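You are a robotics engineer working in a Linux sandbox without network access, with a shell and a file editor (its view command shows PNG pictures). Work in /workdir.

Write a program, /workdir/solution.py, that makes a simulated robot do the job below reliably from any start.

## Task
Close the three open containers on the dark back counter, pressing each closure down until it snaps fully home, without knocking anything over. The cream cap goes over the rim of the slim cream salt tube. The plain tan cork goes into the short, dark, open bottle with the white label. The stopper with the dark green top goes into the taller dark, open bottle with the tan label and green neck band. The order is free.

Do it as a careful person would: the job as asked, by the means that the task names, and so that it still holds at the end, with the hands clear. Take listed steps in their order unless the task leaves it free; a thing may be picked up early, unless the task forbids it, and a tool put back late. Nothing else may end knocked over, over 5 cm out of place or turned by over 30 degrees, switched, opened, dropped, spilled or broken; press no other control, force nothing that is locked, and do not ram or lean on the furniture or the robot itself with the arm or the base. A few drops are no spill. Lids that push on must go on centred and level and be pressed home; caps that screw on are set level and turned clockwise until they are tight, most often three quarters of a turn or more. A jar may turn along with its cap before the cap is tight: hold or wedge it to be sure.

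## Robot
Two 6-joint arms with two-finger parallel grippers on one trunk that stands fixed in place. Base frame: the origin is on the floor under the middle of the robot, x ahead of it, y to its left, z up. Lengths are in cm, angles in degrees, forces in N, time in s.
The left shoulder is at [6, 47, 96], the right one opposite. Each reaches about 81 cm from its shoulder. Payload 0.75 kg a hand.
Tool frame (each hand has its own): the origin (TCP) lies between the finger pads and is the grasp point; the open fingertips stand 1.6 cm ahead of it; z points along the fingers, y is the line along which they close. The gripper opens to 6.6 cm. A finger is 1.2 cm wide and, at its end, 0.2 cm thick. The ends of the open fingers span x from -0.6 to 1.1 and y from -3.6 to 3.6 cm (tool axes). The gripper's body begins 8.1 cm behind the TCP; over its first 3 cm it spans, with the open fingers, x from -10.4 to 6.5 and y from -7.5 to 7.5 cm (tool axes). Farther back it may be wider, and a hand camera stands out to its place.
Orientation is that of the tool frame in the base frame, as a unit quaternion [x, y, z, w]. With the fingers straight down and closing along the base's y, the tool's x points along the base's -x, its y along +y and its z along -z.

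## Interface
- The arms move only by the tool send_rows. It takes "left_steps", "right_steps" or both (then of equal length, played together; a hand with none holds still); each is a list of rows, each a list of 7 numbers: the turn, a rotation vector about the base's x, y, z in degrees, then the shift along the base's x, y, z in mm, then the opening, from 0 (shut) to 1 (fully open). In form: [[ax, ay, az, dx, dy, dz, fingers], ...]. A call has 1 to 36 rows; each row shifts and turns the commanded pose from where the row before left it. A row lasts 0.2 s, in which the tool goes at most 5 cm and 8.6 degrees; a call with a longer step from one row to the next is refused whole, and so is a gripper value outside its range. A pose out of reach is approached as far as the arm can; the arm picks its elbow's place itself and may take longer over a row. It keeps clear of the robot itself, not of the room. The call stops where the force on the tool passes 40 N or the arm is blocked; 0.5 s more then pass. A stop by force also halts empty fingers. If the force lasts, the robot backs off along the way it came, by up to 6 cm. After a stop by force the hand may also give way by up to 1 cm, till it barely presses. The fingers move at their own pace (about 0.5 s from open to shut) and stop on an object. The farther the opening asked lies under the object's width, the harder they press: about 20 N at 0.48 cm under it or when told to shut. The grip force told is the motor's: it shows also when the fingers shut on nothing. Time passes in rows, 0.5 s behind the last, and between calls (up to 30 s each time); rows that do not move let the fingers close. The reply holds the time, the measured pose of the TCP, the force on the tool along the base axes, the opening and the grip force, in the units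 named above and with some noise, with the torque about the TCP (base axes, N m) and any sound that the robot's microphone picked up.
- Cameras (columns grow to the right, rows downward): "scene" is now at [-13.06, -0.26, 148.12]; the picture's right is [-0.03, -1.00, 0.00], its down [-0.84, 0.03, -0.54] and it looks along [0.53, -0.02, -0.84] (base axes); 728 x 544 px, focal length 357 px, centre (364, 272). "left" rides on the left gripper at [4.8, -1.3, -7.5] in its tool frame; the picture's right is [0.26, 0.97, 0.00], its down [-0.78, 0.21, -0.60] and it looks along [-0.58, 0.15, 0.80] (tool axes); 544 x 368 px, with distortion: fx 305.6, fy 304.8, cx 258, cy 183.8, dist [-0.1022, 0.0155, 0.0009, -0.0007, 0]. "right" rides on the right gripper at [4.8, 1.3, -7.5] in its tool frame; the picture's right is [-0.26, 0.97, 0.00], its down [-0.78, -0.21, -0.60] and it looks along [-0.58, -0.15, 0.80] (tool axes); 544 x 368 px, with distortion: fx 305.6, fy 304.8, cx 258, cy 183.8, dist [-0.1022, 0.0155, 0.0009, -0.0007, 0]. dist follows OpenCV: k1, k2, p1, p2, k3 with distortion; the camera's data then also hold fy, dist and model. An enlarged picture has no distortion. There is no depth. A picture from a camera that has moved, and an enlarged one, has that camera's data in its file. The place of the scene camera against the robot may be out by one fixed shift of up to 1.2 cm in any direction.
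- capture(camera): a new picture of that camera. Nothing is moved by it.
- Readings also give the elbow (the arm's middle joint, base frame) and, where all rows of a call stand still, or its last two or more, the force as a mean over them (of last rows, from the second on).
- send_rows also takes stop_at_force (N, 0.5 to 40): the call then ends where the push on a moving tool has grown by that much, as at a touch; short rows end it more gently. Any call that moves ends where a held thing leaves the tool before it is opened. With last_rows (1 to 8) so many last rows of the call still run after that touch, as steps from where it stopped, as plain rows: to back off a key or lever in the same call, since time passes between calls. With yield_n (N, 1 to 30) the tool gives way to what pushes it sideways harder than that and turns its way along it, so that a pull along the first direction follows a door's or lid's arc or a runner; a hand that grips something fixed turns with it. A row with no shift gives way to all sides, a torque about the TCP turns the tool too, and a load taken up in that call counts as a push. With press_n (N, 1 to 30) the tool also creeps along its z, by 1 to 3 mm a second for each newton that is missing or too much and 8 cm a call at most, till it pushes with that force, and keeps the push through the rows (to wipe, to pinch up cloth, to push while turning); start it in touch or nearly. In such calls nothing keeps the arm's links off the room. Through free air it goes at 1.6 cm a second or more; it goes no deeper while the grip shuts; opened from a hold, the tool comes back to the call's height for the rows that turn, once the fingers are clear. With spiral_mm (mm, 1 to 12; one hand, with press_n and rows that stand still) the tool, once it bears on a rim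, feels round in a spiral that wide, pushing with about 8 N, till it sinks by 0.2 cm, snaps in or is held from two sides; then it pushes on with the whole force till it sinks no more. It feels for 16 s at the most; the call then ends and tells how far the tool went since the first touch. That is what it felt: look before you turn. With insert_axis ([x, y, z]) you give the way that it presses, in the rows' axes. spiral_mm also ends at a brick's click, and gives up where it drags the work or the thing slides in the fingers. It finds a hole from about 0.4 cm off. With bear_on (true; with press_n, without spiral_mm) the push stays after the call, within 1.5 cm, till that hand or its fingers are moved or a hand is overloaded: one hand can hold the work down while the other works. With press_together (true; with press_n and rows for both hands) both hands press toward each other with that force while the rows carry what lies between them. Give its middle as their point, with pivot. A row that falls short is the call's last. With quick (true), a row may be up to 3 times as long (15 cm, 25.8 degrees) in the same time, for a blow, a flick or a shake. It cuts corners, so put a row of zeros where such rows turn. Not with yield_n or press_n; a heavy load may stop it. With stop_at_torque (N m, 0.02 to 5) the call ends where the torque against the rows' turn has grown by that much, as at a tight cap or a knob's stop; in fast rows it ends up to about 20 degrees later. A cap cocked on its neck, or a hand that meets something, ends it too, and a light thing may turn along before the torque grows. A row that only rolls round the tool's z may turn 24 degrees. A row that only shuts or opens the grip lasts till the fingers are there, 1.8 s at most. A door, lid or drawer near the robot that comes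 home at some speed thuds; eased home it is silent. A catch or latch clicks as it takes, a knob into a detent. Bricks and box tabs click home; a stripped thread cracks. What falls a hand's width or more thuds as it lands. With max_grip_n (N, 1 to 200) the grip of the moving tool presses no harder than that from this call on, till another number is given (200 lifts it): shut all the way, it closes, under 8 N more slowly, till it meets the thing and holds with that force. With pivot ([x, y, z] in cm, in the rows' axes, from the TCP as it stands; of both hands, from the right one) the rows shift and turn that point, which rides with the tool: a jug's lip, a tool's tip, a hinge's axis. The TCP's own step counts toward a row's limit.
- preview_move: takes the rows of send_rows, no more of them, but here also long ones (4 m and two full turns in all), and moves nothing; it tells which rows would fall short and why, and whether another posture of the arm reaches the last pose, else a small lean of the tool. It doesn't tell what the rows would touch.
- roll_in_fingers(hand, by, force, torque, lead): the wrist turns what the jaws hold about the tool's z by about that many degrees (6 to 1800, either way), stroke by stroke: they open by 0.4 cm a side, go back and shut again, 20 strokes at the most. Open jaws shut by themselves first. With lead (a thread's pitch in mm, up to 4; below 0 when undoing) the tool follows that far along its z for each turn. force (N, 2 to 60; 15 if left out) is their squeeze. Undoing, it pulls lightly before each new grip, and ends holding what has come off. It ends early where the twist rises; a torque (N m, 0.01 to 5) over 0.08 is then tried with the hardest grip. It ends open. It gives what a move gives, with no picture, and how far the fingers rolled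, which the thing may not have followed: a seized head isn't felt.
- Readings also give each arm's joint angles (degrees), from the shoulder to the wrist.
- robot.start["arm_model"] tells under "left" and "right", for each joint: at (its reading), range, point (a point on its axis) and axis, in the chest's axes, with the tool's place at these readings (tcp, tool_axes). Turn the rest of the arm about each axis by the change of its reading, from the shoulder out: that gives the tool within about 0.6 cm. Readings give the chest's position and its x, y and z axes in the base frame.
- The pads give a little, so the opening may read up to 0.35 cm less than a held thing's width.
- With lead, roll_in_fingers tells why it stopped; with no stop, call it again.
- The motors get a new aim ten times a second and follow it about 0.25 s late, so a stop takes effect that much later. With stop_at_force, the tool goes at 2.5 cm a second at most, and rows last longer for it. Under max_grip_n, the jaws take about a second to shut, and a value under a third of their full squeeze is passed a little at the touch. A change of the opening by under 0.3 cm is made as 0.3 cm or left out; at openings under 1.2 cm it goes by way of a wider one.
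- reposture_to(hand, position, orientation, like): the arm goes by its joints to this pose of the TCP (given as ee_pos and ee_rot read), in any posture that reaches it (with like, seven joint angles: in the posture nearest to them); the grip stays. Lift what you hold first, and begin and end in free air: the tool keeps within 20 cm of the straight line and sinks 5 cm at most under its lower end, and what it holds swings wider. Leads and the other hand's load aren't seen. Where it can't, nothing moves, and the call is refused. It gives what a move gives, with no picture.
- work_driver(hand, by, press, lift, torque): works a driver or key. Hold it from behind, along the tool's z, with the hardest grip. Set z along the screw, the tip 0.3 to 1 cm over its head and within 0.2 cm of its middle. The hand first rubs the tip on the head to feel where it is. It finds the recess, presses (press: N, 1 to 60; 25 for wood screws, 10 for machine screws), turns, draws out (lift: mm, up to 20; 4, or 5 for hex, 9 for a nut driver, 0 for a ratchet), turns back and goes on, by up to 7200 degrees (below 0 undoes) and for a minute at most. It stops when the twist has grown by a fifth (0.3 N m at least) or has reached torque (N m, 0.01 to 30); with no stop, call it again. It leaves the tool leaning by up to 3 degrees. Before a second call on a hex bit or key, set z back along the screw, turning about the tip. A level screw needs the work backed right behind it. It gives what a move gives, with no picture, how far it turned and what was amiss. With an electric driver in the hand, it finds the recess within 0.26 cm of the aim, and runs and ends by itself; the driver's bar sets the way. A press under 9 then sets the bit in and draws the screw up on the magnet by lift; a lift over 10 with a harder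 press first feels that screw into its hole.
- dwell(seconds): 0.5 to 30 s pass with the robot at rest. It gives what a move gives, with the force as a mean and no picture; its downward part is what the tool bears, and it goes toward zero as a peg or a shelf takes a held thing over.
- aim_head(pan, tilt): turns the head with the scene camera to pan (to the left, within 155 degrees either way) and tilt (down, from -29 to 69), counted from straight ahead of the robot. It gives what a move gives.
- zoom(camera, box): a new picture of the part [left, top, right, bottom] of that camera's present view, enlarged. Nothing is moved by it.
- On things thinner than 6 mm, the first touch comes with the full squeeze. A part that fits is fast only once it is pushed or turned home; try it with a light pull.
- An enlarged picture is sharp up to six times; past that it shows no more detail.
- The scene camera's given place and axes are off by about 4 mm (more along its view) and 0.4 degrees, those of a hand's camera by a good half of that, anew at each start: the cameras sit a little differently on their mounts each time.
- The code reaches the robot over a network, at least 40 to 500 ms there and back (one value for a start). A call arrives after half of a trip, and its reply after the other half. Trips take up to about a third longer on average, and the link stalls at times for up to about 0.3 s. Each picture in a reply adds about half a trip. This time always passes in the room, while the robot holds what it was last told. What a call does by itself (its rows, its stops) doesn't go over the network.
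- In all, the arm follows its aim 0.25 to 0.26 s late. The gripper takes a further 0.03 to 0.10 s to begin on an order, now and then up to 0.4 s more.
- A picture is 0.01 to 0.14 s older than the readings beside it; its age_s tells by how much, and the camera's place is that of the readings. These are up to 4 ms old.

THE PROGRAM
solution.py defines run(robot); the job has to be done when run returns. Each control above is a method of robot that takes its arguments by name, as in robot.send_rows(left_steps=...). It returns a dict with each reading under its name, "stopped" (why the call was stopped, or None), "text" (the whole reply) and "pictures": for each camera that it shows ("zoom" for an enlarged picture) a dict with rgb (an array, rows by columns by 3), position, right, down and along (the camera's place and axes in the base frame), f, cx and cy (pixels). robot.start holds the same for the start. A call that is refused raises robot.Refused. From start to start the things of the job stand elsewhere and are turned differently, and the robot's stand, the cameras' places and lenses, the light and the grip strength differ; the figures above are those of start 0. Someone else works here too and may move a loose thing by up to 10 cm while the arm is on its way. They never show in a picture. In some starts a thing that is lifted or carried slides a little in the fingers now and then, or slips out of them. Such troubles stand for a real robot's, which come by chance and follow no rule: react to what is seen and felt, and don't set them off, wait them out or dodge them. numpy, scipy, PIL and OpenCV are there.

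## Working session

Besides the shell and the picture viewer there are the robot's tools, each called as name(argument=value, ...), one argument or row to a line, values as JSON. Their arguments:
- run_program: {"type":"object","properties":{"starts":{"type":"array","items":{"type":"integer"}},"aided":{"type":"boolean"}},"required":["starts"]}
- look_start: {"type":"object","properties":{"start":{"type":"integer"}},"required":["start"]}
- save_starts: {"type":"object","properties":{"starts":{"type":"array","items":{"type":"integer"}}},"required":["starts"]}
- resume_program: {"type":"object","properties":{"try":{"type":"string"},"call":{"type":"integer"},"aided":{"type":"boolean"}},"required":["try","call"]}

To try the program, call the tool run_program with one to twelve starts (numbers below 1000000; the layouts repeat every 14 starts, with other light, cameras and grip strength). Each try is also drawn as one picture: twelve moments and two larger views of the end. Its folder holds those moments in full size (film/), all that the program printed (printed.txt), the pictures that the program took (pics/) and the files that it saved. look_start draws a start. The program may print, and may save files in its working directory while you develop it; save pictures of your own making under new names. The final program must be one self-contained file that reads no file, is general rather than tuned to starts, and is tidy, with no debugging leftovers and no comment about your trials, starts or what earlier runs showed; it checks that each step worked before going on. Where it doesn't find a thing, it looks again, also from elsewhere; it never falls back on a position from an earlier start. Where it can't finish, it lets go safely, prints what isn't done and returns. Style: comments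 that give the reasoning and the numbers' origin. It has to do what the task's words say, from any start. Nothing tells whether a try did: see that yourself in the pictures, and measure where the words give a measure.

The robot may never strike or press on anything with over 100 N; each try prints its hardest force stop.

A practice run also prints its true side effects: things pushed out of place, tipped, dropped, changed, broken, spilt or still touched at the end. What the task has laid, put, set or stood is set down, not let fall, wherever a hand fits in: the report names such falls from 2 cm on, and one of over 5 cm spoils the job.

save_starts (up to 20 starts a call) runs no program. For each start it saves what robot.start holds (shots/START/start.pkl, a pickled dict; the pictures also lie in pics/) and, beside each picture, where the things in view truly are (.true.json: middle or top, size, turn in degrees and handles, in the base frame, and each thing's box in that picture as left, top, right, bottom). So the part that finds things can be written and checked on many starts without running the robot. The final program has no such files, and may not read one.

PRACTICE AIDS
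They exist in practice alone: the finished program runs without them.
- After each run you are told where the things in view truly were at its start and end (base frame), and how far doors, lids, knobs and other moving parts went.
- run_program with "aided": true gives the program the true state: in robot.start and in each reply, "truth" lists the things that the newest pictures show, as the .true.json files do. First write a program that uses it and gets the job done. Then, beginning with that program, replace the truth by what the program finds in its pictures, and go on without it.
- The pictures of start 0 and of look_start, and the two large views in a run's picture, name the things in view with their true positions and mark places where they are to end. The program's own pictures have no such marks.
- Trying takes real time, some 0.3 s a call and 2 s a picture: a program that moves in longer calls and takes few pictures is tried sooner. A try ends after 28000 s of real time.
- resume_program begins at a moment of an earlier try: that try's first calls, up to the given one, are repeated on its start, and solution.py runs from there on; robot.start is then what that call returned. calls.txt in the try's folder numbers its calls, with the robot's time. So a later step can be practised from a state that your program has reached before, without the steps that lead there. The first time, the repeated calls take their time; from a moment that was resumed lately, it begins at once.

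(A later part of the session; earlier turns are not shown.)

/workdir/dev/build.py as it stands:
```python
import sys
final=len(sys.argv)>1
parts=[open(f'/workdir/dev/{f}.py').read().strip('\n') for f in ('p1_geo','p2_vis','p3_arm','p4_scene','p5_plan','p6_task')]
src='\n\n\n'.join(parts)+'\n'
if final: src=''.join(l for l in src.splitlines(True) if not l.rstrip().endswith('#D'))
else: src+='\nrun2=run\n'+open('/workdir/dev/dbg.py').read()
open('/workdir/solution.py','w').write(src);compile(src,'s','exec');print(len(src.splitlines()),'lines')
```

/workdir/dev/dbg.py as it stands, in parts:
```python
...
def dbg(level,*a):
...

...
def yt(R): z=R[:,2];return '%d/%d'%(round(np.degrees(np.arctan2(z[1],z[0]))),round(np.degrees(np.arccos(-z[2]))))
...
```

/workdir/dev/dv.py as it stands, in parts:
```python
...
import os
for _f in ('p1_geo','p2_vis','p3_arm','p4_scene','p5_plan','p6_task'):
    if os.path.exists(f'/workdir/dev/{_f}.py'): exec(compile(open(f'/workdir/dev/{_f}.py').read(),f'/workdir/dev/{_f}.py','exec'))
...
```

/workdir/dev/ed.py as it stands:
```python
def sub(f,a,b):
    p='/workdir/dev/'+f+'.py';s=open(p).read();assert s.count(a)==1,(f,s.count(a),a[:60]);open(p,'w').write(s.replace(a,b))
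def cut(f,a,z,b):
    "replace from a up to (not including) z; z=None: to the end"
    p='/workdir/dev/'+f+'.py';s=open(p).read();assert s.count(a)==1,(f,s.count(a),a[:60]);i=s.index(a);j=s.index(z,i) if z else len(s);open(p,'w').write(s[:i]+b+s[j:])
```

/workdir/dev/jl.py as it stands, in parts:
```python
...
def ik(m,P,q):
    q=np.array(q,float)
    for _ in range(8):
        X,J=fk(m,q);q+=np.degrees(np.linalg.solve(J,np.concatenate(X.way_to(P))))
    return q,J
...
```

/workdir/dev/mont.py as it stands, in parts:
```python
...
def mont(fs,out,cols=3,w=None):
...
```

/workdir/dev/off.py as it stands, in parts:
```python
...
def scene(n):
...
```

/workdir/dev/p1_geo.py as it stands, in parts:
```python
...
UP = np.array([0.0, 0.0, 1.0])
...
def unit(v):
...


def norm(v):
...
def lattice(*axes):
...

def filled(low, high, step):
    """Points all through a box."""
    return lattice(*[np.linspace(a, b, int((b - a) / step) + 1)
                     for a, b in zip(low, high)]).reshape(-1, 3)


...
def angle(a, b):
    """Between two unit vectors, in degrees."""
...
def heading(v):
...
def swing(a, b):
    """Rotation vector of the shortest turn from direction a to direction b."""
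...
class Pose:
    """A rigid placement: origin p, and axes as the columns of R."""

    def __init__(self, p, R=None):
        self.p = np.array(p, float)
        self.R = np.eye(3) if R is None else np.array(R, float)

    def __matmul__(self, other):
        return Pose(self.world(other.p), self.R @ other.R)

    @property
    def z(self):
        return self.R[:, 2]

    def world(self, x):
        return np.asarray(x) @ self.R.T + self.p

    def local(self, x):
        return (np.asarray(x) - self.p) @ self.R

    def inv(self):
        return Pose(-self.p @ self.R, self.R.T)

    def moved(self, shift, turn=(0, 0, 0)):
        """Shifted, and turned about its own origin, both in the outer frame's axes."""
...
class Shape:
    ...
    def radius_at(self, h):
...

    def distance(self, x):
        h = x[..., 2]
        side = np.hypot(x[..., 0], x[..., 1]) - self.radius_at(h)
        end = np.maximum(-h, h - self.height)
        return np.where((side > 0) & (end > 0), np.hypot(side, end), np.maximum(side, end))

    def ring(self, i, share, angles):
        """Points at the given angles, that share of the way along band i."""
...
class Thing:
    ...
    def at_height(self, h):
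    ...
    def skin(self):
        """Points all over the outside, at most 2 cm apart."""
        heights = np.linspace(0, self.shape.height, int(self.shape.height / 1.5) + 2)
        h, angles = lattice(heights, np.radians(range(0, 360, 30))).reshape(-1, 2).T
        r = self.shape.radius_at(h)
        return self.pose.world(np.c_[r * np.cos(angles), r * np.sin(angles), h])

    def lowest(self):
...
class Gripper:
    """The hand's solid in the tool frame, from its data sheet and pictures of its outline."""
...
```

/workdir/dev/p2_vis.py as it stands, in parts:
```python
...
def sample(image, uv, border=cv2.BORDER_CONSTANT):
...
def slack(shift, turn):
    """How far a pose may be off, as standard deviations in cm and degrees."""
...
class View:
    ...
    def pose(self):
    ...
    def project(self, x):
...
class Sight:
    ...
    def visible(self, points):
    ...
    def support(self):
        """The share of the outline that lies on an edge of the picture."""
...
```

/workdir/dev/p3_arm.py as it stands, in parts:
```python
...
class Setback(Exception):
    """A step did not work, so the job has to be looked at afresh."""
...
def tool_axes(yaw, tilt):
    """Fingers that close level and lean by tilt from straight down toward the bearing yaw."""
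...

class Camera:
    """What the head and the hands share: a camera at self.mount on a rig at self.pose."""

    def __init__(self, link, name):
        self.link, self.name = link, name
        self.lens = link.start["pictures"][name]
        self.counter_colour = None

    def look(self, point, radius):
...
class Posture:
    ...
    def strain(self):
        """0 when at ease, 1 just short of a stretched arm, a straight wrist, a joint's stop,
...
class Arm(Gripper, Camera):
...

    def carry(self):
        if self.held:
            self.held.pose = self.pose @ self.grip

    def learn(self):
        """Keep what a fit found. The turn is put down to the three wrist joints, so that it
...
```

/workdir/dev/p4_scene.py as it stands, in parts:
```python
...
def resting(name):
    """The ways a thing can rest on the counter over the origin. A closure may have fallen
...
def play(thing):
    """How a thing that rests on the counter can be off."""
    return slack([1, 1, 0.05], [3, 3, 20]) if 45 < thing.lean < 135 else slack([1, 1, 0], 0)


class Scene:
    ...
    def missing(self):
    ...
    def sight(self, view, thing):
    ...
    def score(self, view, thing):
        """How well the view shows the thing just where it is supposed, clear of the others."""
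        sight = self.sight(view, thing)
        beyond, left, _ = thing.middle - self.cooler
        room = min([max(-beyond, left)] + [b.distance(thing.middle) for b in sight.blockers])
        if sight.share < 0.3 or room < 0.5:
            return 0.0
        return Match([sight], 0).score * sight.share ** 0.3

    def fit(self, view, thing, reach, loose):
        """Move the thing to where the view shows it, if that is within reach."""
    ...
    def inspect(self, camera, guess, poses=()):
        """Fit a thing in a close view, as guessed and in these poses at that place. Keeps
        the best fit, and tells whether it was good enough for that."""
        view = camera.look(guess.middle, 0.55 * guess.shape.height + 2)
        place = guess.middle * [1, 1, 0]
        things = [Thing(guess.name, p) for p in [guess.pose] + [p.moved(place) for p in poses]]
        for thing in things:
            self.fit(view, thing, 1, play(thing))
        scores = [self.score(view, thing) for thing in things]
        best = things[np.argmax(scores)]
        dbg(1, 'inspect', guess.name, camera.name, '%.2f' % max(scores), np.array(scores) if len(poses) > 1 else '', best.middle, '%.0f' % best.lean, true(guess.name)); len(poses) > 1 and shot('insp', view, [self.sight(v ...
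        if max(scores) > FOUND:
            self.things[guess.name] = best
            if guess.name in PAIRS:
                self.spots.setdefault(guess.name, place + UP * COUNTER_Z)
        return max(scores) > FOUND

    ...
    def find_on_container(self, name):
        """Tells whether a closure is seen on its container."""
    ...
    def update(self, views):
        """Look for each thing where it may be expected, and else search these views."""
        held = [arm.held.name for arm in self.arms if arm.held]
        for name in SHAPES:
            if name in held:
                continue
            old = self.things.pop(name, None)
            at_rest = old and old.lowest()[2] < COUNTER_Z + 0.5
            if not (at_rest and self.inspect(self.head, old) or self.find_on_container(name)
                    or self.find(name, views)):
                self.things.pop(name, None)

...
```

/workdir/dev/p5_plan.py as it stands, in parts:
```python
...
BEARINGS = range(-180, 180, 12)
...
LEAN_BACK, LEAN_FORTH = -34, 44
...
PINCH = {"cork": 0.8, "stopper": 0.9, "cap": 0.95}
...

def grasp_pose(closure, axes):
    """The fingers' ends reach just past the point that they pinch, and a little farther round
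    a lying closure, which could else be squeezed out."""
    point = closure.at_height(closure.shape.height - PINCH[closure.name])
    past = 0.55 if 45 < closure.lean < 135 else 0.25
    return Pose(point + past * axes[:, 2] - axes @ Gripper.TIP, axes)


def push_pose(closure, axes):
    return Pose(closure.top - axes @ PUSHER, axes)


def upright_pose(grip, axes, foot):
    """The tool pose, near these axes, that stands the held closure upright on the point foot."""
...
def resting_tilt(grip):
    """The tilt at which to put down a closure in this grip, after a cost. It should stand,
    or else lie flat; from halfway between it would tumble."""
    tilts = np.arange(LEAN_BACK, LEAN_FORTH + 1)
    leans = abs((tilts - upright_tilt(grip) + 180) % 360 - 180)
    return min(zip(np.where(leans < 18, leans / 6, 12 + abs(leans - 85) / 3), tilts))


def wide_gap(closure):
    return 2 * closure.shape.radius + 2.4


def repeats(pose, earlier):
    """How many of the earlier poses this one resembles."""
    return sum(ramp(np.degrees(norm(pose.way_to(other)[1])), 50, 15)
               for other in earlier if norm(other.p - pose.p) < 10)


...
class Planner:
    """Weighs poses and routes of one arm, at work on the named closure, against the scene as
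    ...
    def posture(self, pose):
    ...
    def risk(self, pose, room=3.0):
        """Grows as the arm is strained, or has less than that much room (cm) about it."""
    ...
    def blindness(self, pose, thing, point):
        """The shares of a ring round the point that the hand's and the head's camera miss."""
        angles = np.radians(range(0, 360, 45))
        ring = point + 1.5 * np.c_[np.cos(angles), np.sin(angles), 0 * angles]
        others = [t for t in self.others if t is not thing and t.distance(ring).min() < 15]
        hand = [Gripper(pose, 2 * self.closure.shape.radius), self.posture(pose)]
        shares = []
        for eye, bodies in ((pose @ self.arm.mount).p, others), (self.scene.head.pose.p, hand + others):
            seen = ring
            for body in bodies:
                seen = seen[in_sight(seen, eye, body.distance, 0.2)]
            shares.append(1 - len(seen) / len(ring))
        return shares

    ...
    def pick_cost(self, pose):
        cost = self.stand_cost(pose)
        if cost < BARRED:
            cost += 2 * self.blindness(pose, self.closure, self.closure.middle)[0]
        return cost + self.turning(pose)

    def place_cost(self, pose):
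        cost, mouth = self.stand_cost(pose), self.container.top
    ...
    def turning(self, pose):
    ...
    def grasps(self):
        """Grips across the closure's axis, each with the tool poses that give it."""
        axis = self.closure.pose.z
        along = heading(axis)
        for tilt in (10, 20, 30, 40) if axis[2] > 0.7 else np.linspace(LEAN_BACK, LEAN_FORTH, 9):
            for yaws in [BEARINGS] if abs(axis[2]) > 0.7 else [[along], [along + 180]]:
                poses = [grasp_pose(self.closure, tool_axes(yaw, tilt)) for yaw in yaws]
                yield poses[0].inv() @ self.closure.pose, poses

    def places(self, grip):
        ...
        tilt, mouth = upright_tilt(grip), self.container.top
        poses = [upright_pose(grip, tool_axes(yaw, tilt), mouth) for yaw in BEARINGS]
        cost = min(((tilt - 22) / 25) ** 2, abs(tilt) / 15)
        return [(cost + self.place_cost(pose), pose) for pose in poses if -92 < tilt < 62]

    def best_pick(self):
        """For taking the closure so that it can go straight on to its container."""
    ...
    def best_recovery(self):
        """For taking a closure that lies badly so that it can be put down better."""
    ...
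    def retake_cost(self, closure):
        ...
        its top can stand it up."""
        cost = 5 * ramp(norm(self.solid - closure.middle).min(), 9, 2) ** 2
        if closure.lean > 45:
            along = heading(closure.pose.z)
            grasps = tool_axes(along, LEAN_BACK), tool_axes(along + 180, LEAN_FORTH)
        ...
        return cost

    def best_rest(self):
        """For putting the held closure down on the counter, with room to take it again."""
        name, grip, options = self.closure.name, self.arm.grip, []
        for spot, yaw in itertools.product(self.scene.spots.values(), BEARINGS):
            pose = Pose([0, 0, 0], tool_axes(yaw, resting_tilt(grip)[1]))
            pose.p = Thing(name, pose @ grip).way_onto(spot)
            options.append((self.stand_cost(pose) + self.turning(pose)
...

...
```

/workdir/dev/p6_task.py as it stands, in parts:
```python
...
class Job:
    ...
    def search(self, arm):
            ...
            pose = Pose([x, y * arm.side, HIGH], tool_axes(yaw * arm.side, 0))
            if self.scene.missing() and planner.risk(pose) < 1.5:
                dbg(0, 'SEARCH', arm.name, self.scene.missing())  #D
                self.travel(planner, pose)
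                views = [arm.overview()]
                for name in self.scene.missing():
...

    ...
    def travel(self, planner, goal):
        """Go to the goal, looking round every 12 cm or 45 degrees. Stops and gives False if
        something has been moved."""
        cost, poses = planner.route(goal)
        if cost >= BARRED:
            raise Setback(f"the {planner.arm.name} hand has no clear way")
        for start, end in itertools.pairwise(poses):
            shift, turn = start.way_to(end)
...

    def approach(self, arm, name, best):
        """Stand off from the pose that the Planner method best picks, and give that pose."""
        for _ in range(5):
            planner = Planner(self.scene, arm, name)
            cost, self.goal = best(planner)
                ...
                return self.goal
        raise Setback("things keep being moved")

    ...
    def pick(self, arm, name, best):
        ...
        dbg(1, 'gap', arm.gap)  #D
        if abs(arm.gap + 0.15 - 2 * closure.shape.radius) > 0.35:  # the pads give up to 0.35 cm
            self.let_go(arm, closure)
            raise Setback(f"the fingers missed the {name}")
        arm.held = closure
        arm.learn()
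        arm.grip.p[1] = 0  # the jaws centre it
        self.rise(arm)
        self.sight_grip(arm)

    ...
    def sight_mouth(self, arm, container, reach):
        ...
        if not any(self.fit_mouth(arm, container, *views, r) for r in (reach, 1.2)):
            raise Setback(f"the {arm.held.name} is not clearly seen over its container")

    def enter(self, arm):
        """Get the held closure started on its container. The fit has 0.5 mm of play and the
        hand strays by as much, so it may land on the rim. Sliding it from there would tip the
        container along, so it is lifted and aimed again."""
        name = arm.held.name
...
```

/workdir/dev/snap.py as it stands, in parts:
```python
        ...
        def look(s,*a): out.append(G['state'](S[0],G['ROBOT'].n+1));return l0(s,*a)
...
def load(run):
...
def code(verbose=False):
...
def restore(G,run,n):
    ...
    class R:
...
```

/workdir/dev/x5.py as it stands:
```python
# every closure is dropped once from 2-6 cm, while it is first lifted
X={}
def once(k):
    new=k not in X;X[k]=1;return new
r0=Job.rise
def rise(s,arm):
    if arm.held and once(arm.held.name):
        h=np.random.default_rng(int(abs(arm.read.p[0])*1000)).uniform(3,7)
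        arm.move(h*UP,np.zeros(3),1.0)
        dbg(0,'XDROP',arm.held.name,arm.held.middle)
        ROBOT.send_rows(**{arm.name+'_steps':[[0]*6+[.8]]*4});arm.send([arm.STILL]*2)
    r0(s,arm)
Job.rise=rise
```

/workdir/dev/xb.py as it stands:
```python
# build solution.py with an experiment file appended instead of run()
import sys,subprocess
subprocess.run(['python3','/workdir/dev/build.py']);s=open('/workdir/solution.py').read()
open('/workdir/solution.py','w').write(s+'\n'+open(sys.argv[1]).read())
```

```bash
cd /workdir/dev; cat zp.py | head -12; python3 zp.py 4 300 026_start43 345 429 512 918 1060 1126 1133 1948
```

```text
# zp.py run n1 n2 ... [run n...] -> montage of raw zoom pictures of these calls
import sys,pickle,cv2,numpy as np
from mont import mont
fs=[]
for a in sys.argv[3:]:
    if 'start' in a: run=a;st,log=pickle.load(open(f'/workdir/runs/{a}/log.pkl','rb'));continue
    n=int(a);p=log[n-1][2]['pictures'];p=p.get('zoom') or list(p.values())[0]
    f=f'/tmp/{run}_{n}_{log[n-1][1].get("camera")}.png';cv2.imwrite(f,(255*(p['rgb'][:,:,::-1]/255.)**.7).astype('uint8'));fs.append(f)
mont(fs,'/workdir/dev/m.png',int(sys.argv[1]),int(sys.argv[2]))
```

View /workdir/dev/m.png

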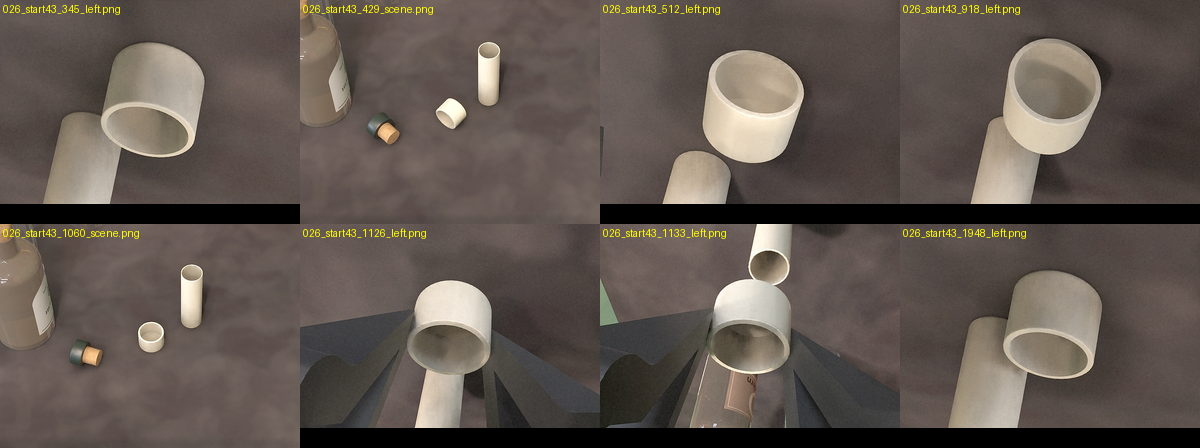

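```bash
cd /workdir/dev; cat > u17.py <<'E'
from snap import *
G=code()
def ratio(s):
    cap,v=s.body,s.view;eye=cap.pose.local(v.pose.p);end=G['UP']*cap.shape.height*(eye[2]>0)
    a=np.radians(range(0,360,10));ring=np.c_[np.cos(a),np.sin(a),0*a];ring=ring[s.visible(1.2*ring+end)]
    if len(ring)<12: return None
    rim,ins=(G['sample'](v.tone[...,0],v.project(cap.pose.world([r*ring+end]))) for r in(1.36,1.05))
    return np.median(rim/ins),abs(G['unit'](eye-end)[2]),len(ring)
for run in sys.argv[1:]:
    st,log,S=load(run);o=[];cnt={}
    for s,nx in zip(S,S[1:]):
        k=s['stack'][0] if s['stack'][0]!='look' else s['stack'][1];cam=log[s['n']-1][1]['camera']
        if k not in('inspect','sight_grip','sight_mouth') or 'cap' not in nx['things']: continue
        if k=='sight_mouth':
            cnt[k]=cnt.get(k,0)+(cam=='scene')
            if cam!='scene' or cnt[k]%(3 if len(S)<200 else 9): continue
        j=restore(G,run,s['n']);sc=j.scene;c=[c for c in sc.cameras if c.name==cam][0];v=c.look(np.zeros(3),1)
        cap=sc.things['cap']=G['Thing']('cap',G['Pose'](*(nx if k=='inspect' else s)['things']['cap']))
        if np.linalg.norm(v.project(cap.middle)-v.size/2)>(60 if k=='inspect' else 150) or k!='inspect' and j.arm.held.name!='cap': continue
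        sc.fit(v,cap,.6,G['slack'](.3,2));si=sc.sight(v,cap);r=ratio(si)
        if r: o.append('%d%s%s:%.2f/%.1f'%(s['n'],k[-5],cam[0],*r[:2]))
    print(run,*o[:26])
E
python3 u17.py 026_start43 026_start42 024_start1008 024_start1011 024_start1014 024_start1016 024_start1018 024_start1020 024_start1021; awk -F'[][]' '$2>=928 && $2<=949' ../runs/026_start43/dbg.txt | grep "inspect st\|align" | tail -4 | sed -e 's/0\.\([0-9]\)/.\1/g' | cut -c1-200;python3 zp.py 3 300 026_start43 944 947 949
```

```text
026_start43 13ss:0.98/0.8 58ss:0.98/0.8 110ss:0.97/0.8 159ss:1.59/0.8 250ss:1.56/0.8 332ss:1.56/0.8 345sl:1.69/0.5 371_l:1.97/0.2 429ss:1.20/0.4 499ss:1.23/0.4 512sl:1.44/0.6 537_l:1.69/0.7 556_l:1.53/0.7 565_l:1.59/0.7 747_l:1.53/0.7 753_l:1.53/0.7 832ss:1.27/0.4 905ss:1.26/0.4 918sl:1.60/0.8 931ss:1.22/0.4 963ss:1.24/0.4 976sl:1.38/0.5 1011_l:1.48/1.0 1060ss:1.55/0.8 1092ss:1.53/0.8 1126_l:1.46/0.6
026_start42 13ss:0.94/0.8 59ss:0.95/0.8 106ss:0.97/0.8 153ss:1.64/0.8 246ss:1.62/0.8 348ss:1.64/0.8 361sl:1.64/0.9 386_l:1.80/1.0 433ss:1.28/0.5 449sl:1.45/0.3 473_l:0.89/0.0 492_l:0.91/0.0 494ms:1.42/0.7 662ss:1.51/0.8 678sl:1.68/1.0 713_l:1.16/0.8 746ss:1.52/0.8 762sl:1.70/1.0 790_l:1.91/1.0 835ss:1.26/0.6 851sr:1.13/0.4 876_r:0.93/0.2 889_r:1.20/0.2 903ms:1.57/0.7 1064_r:1.29/0.2 1125ms:1.58/0.7
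024_start1008 13ss:0.96/0.8 152ss:0.96/0.8 300ss:0.97/0.8 334_r:0.90/0.5 341_r:0.89/0.5 343ms:1.01/0.7 375ms:1.00/0.7 433ss:0.97/0.7
024_start1011 13ss:0.97/0.8 117ss:0.99/0.8 204ss:0.98/0.8 240_r:1.03/0.6 250_r:0.92/0.6 299ss:0.98/0.8
024_start1014 13ss:0.97/0.8 109ss:0.96/0.8 112ss:0.96/0.8 213ss:0.96/0.8 216ss:0.96/0.8 249_r:0.83/0.6 256_r:0.78/0.6 258ms:1.00/0.8 281ms:1.02/0.8 324ss:0.99/0.8 368ss:0.99/0.8
024_start1016 13ss:0.93/0.8 114ss:0.96/0.8 226ss:0.96/0.8 257_l:0.95/0.6 264_l:0.85/0.6 277ms:0.97/0.8 339ss:0.97/0.8
024_start1018 13ss:0.98/0.9 122ss:0.99/0.9 225ss:0.99/0.9 262_r:0.97/0.5 278_r:0.98/0.5
024_start1020 13ss:0.97/0.9 128ss:0.97/0.9 217ss:0.98/0.9 249_r:0.97/0.6 277_r:0.81/0.6 279ms:0.90/0.8 301ms:0.92/0.8 320ss:0.98/0.8
024_start1021 13ss:0.95/0.9 133ss:0.98/0.9 223ss:0.98/0.9 249_l:0.97/0.5 268_l:0.95/0.5 273ms:0.99/0.8 309_l:0.80/0.5 311ms:0.93/0.7 338ms:0.95/0.8 357ss:0.98/0.8
 [943] align left ['tube .92', 'stopper .21', 'cap .85']
 [944] inspect stopper left .35 [.19 .16 .2  .18 .23 .08 .13 .35 .3  .17 .23 .09 .1  .14 .02 .02 .02 .04 .02 .05 .03 .04 .04 .03 .03 .04 0.  ] [36.62 1.7  75.48] 88 stopper[36.4, 11.4, 75.4]t90
 [947] align left ['tube .91', 'stopper .19', 'cap .88']
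 [949] align left ['stopper .19']
```

View /workdir/dev/m.png

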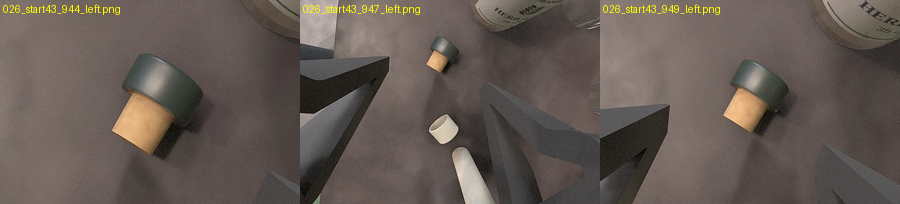

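```bash
cd /workdir/dev; cat > u18.py <<'E'
from snap import *
from mont import mont
G=code(True);cv2=G['cv2']
fs=[]
for n in (931,944):
    j=restore(G,'026_start43',n);sc=j.scene;st,log,S=load('026_start43')
    if n==931: n=930;j=restore(G,'026_start43',n);sc=j.scene
    c=[c for c in sc.cameras if c.name==log[n-1][1]['camera']][0];v=c.look(np.zeros(3),1);g=sc.things['stopper'];print(g.pose.z,g.middle)
    for p in [g.pose,G['resting']('stopper')[6].moved(g.middle*[1,1,0])]:
        t=G['Thing']('stopper',p)
        for k in range(3):
            sc.fit(v,t,1,G['play'](t));s=sc.sight(v,t);print(n,k,'%.2f %.2f'%(sc.score(v,t),s.support()),t.pose.z,t.middle)
            if k==0: f=f'/tmp/rp/a{len(fs)}.png';cv2.imwrite(f,G['draw'](v,[s])[v.size[1]//2-110:v.size[1]//2+110,v.size[0]//2-130:v.size[0]//2+130]);fs.append(f)
mont(fs,'/workdir/dev/m.png',4,280)
E
python3 u18.py
```

```text
Traceback (most recent call last):
  File "/workdir/dev/u18.py", line 8, in <module>
    c=[c for c in sc.cameras if c.name==log[n-1][1]['camera']][0];v=c.look(np.zeros(3),1);g=sc.things['stopper'];print(g.pose.z,g.middle)
                                                                                            ~~~~~~~~~^^^^^^^^^^^
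KeyError: 'stopper'
```

View /workdir/dev/m.png

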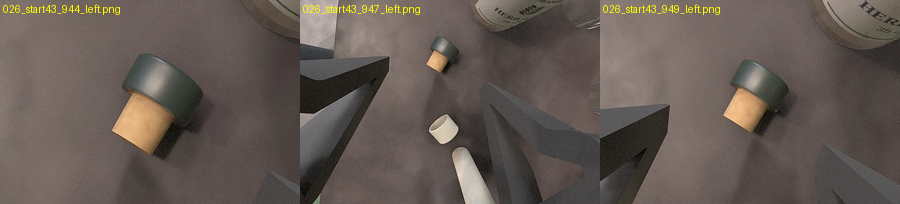

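```bash
cd /workdir/dev; sed -i "s/g=sc.things\['stopper'\]/g=restore(G,'026_start43',944).things['stopper']/" u18.py; python3 u18.py
```

```text
[-0.01  0.88  0.48] [36.4  10.77 75.55]
930 0 0.50 0.83 [-0.01  0.87  0.49] [36.4  10.77 75.55]
930 1 0.49 0.84 [-0.01  0.87  0.49] [36.4  10.77 75.55]
930 2 0.49 0.86 [-0.01  0.87  0.49] [36.4  10.77 75.54]
930 0 0.44 0.46 [0.41 0.91 0.02] [36.55 10.76 75.44]
930 1 0.70 0.96 [ 0.33  0.95 -0.03] [36.51 10.79 75.37]
930 2 0.70 0.94 [ 0.33  0.94 -0.04] [36.52 10.79 75.35]
[-0.01  0.88  0.48] [36.4  10.77 75.55]
944 0 0.19 0.32 [0.06 0.89 0.46] [36.3  10.69 75.51]
944 1 0.22 0.33 [0.1  0.9  0.42] [36.33 10.73 75.45]
944 2 0.26 0.41 [0.14 0.91 0.39] [36.38 10.76 75.41]
944 0 0.35 0.47 [0.4  0.92 0.04] [36.62 10.7  75.48]
944 1 0.60 0.80 [0.3  0.95 0.04] [36.51 10.73 75.46]
944 2 0.64 0.75 [ 0.3   0.95 -0.02] [36.51 10.7  75.4 ]
```

View /workdir/dev/m.png

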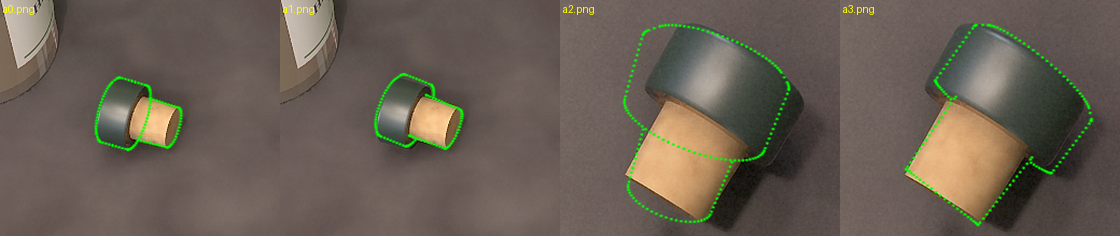

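```bash
cd /workdir/dev; mkdir -p bak26; cp p?_*.py bak26/; cat > e1.py <<'E'
from ed import *
sub('p1_geo','''def filled(''','''def circle(count):
    angles = np.arange(count) * 2 * np.pi / count
    return np.c_[np.cos(angles), np.sin(angles), 0 * angles]


def filled(''')
sub('p5_plan','''        angles = np.radians(range(0, 360, 45))
        ring = point + 1.5 * np.c_[np.cos(angles), np.sin(angles), 0 * angles]
''','''        ring = point + 1.5 * circle(8)
''')
sub('p1_geo','''        heights = np.linspace(0, self.shape.height, int(self.shape.height / 1.5) + 2)
        h, angles = lattice(heights, np.radians(range(0, 360, 30))).reshape(-1, 2).T
        r = self.shape.radius_at(h)
        return self.pose.world(np.c_[r * np.cos(angles), r * np.sin(angles), h])
''','''        heights = np.linspace(0, self.shape.height, int(self.shape.height / 1.5) + 2)
        rings = [self.shape.radius_at(h) * circle(12) + h * UP for h in heights]
        return self.pose.world(np.vstack(rings))
''')
sub('p1_geo','''    def distance(self, x):
        return self.shape.distance(self.pose.local(x))
''','''    @property
    def lying(self):
        return 45 < self.lean < 135

    def distance(self, x):
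        return self.shape.distance(self.pose.local(x))
''')
sub('p4_scene','if 45 < thing.lean < 135 else slack([1, 1, 0], 0)\n','''if thing.lying else slack([1, 1, 0], 0)


def wrong_way_round(sight):
    """The cap's outline is the same either way round. But the rim of its open end is over 1.13
    times as bright as what lies inside it, and that of its closed end under 1.03 times."""
    cap, view = sight.body, sight.view
    eye = cap.pose.local(view.pose.p)
    closed = eye[2] > 0  # the end that should face the camera
    end = closed * cap.shape.height * UP
    ring = circle(36)[sight.visible(1.2 * circle(36) + end)] if cap.name == "cap" else ()
    if len(ring) < 18 or abs(unit(eye - end)[2]) < 0.3:  # hidden, or seen edge-on
        return False
    rim, inside = sample(view.tone[..., 0],
                         view.project(cap.pose.world([r * ring + end for r in (1.36, 1.05)])))
    return (np.median(rim / inside) > 1.1) == closed
''')
sub('p4_scene','if sight.share < 0.3 or room < 0.5:','if sight.share < 0.3 or room < 0.5 or wrong_way_round(sight):')
sub('p4_scene','''        for thing in things:
            self.fit(view, thing, 1, play(thing))
        scores = [self.score(view, thing) for thing in things]
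        best = things[np.argmax(scores)]
''','''        for thing, reach in itertools.product(things, (1, 0.5)):
            self.fit(view, thing, reach, play(thing))
        scores = [self.score(view, thing) for thing in things]
        # A near tie goes to the pose that points the same way as the guess.
        best = things[np.argmax(np.add(scores, [0.03 * t.pose.z @ guess.pose.z for t in things]))]
''')
sub('p4_scene','''            if not (at_rest and self.inspect(self.head, old) or self.find_on_container(name)
''','''            poses = resting(name) if at_rest and old.lying else ()  # it may have rolled on
            if not (at_rest and self.inspect(self.head, old, poses) or self.find_on_container(name)
''')
cut('p5_plan','def grasp_pose','def push_pose','''def end_on(axis, axes):
    """Whether fingers with these axes close along a closure's axis instead of across it."""
    return abs(axis @ axes[:, 1]) > 0.7


def grasp_pose(closure, axes):
    """The fingers' ends reach just past the point that they pinch, and a little farther round
    a lying closure, which could else be squeezed out."""
    point = closure.at_height(closure.shape.height - PINCH[closure.name])
    if end_on(closure.pose.z, axes):
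        point = closure.middle
    past = 0.55 if closure.lying else 0.25
    return Pose(point + past * axes[:, 2] - axes @ Gripper.TIP, axes)


''')
cut('p5_plan','''    tilts = np.arange(LEAN_BACK''','def wide_gap','''    tilts = np.arange(LEAN_BACK, LEAN_FORTH + 1, 2)
    leans = angle([tool_axes(0, tilt) @ grip.z for tilt in tilts], UP)
    costs = np.where(leans < 18, leans / 6, 12 + abs(leans - 85) / 3) + abs(tilts - 10) / 30
    return min(zip(costs, tilts))


''')
cut('p5_plan','''        """Grips across the closure's axis''','''                poses = [grasp_pose''','''        """Grips on the closure, each with the tool poses that give it."""
        axis = self.closure.pose.z
        square = heading(axis) + np.c_[0:360:90]
        for tilt in (10, 20, 30, 40) if axis[2] > 0.7 else np.linspace(LEAN_BACK, LEAN_FORTH, 9):
            for yaws in square if self.closure.lying else [BEARINGS]:
''')
sub('p5_plan','''        poses = [upright_pose(grip, tool_axes(yaw, tilt), mouth) for yaw in BEARINGS]
        cost = min(((tilt - 22) / 25) ** 2, abs(tilt) / 15)
        return [(cost + self.place_cost(pose), pose) for pose in poses if -92 < tilt < 62]
''','''        if end_on(grip.z, np.eye(3)) or not -92 < tilt < 62:
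            return []
        poses = [upright_pose(grip, tool_axes(yaw, tilt), mouth) for yaw in BEARINGS]
        cost = min(((tilt - 22) / 25) ** 2, abs(tilt) / 15)
        return [(cost + self.place_cost(pose), pose) for pose in poses]
''')
sub('p5_plan','''        if closure.lean > 45:
            along''','''        if closure.lying:
            along''')
cut('p5_plan','''        for spot, yaw in itertools.product(self.scene.spots''','''            pose.p = Thing''','''        tilt = resting_tilt(grip)[1]
        # The counter goes on behind those spots, and the risk tells if it is crowded there.
        spots = [spot + [x, 0, 0] for spot in self.scene.spots.values() for x in (0, 5, 10)]
        for spot, yaw in itertools.product(spots, BEARINGS):
            pose = Pose([0, 0, 0], tool_axes(yaw, tilt))
''')
sub('p6_task','''            if self.scene.missing() and planner.risk(pose) < 1.5:
                dbg(0, 'SEARCH', arm.name, self.scene.missing())  #D
                self.travel(planner, pose)
''','''            if self.scene.missing() and planner.risk(pose) < 1.5 and self.travel(planner, pose):
                dbg(0, 'SEARCH', arm.name, self.scene.missing())  #D
''')
sub('p6_task','''        """Go to the goal, looking round every 12 cm or 45 degrees. Stops and gives False if
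        something has been moved."""''','''        """Go to the goal, looking round every 12 cm or 45 degrees. Stops and gives False if
        there is no clear way or something has been moved."""''')
sub('p6_task','''            raise Setback(f"the {planner.arm.name} hand has no clear way")
''','''            dbg(0, 'NOWAY')  #D
            self.scene.mishaps.append(goal)
            return False
''')
sub('p6_task','''        for _ in range(5):
            planner = Planner(self.scene, arm, name)''','''        for _ in range(8):
            planner = Planner(self.scene, arm, name)''')
sub('p6_task','raise Setback("things keep being moved")','raise Setback(f"the {arm.name} hand finds no clear way")')
sub('p5_plan','norm(other.p - pose.p) < 10)','norm(other.p - pose.p) < 12)')
sub('p6_task','''        if abs(arm.gap + 0.15 - 2 * closure.shape.radius) > 0.35:  # the pads give up to 0.35 cm
''','''        width = closure.shape.height if end_on(closure.pose.z, axes) else 2 * closure.shape.radius
        if abs(arm.gap + 0.15 - width) > 0.35:  # the pads give up to 0.35 cm
''')
sub('p6_task','''        arm.grip.p[1] = 0  # the jaws centre it
''','''        arm.grip.p[1] -= arm.pose.local(closure.middle)[1]  # the jaws centre it
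''')
sub('p6_task','''            raise Setback(f"the {arm.held.name} is not clearly seen over its container")
''','''            raise Setback(f"the {arm.held.name} is not clearly seen over its container")
        if wrong_way_round(self.scene.sight(views[1], arm.held)):
            arm.grip = arm.grip @ Pose(arm.held.shape.height * UP, np.diag([1, -1, -1]))
            arm.carry()
            raise Setback("the cap is upside down")
''')
E
python3 e1.py; python3 xb.py x5.py; cat > u19.py <<'E'
from snap import *
import time
G=code(True);P=G['Planner'];yt=G['yt'];G['dbg']=lambda *a:0
for run in('026_start44','026_start49'):
    S=load(run)[2];j=restore(G,run,[s['n'] for s in S if len(s['things'])==6][-1]);sc=j.scene;sc.spots={k:j.cap+d for k,d in zip('abc',([0,0,74],[-2,8,74],[-1,-8,74]))}
    for a in sc.arms:
        t=time.time();p=P(sc,a,'cork');c,g=p.best_recovery();o=[run,a.name,'%.1f %.1f'%(p.best_pick()[0],c),yt(g.R)]
        if c<100: a.held=p.closure;a.grip=g.inv()@a.held.pose;c,g=P(sc,a,'cork').best_rest();o+=['rest %.1f'%c,yt(g.R),g.p];a.held=None
        print(*o,'t%.0f'%(time.time()-t))
for n,name in((345,'cap'),(512,'cap'),(918,'cap'),(944,'stopper')):
    j=restore(G,'026_start43',n);sc=j.scene;z=sc.things[name].pose.z;t=time.time();print(n,sc.inspect(j.arm,sc.things[name],G['resting'](name)),z,sc.things[name].pose.z,'t%.0f'%(time.time()-t))
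E
python3 u19.py
```

```text
1875 lines
026_start44 left 109.2 16.0 25/24 rest 15.6 -60/10 [36.06 15.9  76.09] t2
026_start44 right 201.7 102.8 -65/34 t0
026_start49 left 113.6 110.7 -70/34 t0
026_start49 right 106.0 103.2 -70/34 t0
345 True [-0. -0. -1.] [ 0. -0. -1.] t1
512 True [-0.79  0.61  0.01] [ 0.79 -0.61 -0.01] t1
918 True [-0.8   0.6   0.01] [ 0.8  -0.6  -0.01] t1
944 True [-0.01  0.88  0.48] [0.3  0.95 0.04] t1
```

```bash
cd /workdir/dev; cat > e1.py <<'E'
from ed import *
sub('p5_plan','''        """Grips on the closure, each with the tool poses that give it."""
        axis = self.closure.pose.z
        square = heading(axis) + np.c_[0:360:90]
''','''        """Grips on the closure, each with the tool poses that give it. A lying one may be
        taken a little askew, since the jaws turn it square."""
        axis = self.closure.pose.z
        square = heading(axis) + np.c_[0:360:90] + [0, -22, 22]
''')
sub('p5_plan','''        return cost + self.turning(pose)

    def place_cost''','''        askew = abs((angle(self.closure.pose.z, pose.R[:, 1]) + 45) % 90 - 45)
        return cost + self.turning(pose) + askew / 8

    def place_cost''')
sub('p6_task','''        arm.held = closure
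        arm.learn()
        arm.grip.p[1] -= arm.pose.local(closure.middle)[1]  # the jaws centre it
''','''        arm.hold(closure)
''')
sub('p3_arm','''    def carry(self):''','''    def hold(self, closure):
        """The jaws have centred the closure, and turned a lying one square to them."""
        grip, middle = self.pose.inv() @ closure.pose, self.pose.local(closure.middle)
        if closure.lying:
            keep = [0, 1, 0] if end_on(closure.pose.z, self.pose.R) else [1, 0, 1]
            grip = grip.moved(0, swing(grip.z, unit(grip.z * keep)))
        grip.p = middle * [1, 0, 1] - grip.z * closure.shape.height / 2
        self.held, self.grip = closure, grip

    def carry(self):''')
cut('p5_plan','def end_on','def grasp_pose','')
sub('p3_arm','''class Camera:''','''def end_on(axis, axes):
    """Whether fingers with these axes close along a closure's axis instead of across it."""
    return abs(axis @ axes[:, 1]) > 0.7


class Camera:''')
E
python3 e1.py; python3 xb.py x5.py; python3 u19.py | head -4
```

```text
1884 lines
026_start44 left 108.8 16.3 25/24 rest 15.6 -60/10 [36.06 15.9  76.09] t2
026_start44 right 201.7 102.8 -65/34 t0
026_start49 left 108.6 105.9 -48/34 t1
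026_start49 right 106.0 103.2 -70/34 t0
```

```bash
cd /workdir/dev; cat > u20.py <<'E'
from snap import *
G=code();P=G['Planner']
run='026_start49';S=load(run)[2];j=restore(G,run,[s['n'] for s in S if len(s['things'])==6][-1]);sc=j.scene
c=sc.things['cork'];print(c.middle,c.pose.z,sc.things['short'].middle,sc.things['tube'].middle)
for a in sc.arms:
    p=P(sc,a,'cork');R=[]
    for yaw in G['heading'](c.pose.z)+np.array([0,-22,22,68,90,112,158,180,202,248,270,292]):
        for t in np.linspace(-34,44,9):
            g=G['grasp_pose'](c,G['tool_axes'](yaw,t));d={}
            for q in g,G['stand_off'](g):
                for k in('short','tube'): d[k]=min(d.get(k,9),G['Gripper'](q,p.gap).distance(sc.things[k].skin()).min())
                d['s']=max(d.get('s',0),p.posture(q).strain())
            R.append((-min(d['short'],d['tube']),'%d/%d sh%.1f tu%.1f st%.1f spin%d'%(yaw,t,d['short'],d['tube'],d['s'],p.posture(g).spin)))
    print(a.name,*[r[1] for r in sorted(R)[:6]],sep=' | ')
E
python3 u20.py
```

```text
[34.39  9.27 74.99] [-0.34  0.94  0.01] [32.07 15.02 82.08] [31.36 -1.42 78.39]
left | 132/44 sh1.1 tu1.0 st1.0 spin175 | 312/-34 sh1.2 tu1.0 st1.0 spin-3 | 110/34 sh0.4 tu0.8 st1.0 spin-166 | 290/-24 sh0.3 tu1.6 st1.0 spin12 | 358/-34 sh0.2 tu4.3 st1.0 spin-35 | 178/44 sh0.2 tu4.7 st1.0 spin143
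right | 132/44 sh1.1 tu1.0 st1.0 spin-93 | 312/-34 sh1.2 tu1.0 st1.0 spin93 | 110/34 sh0.4 tu0.8 st1.0 spin-75 | 290/-24 sh0.3 tu1.6 st1.0 spin116 | 358/-34 sh0.2 tu4.3 st1.0 spin59 | 178/44 sh0.2 tu4.7 st1.0 spin-120
```

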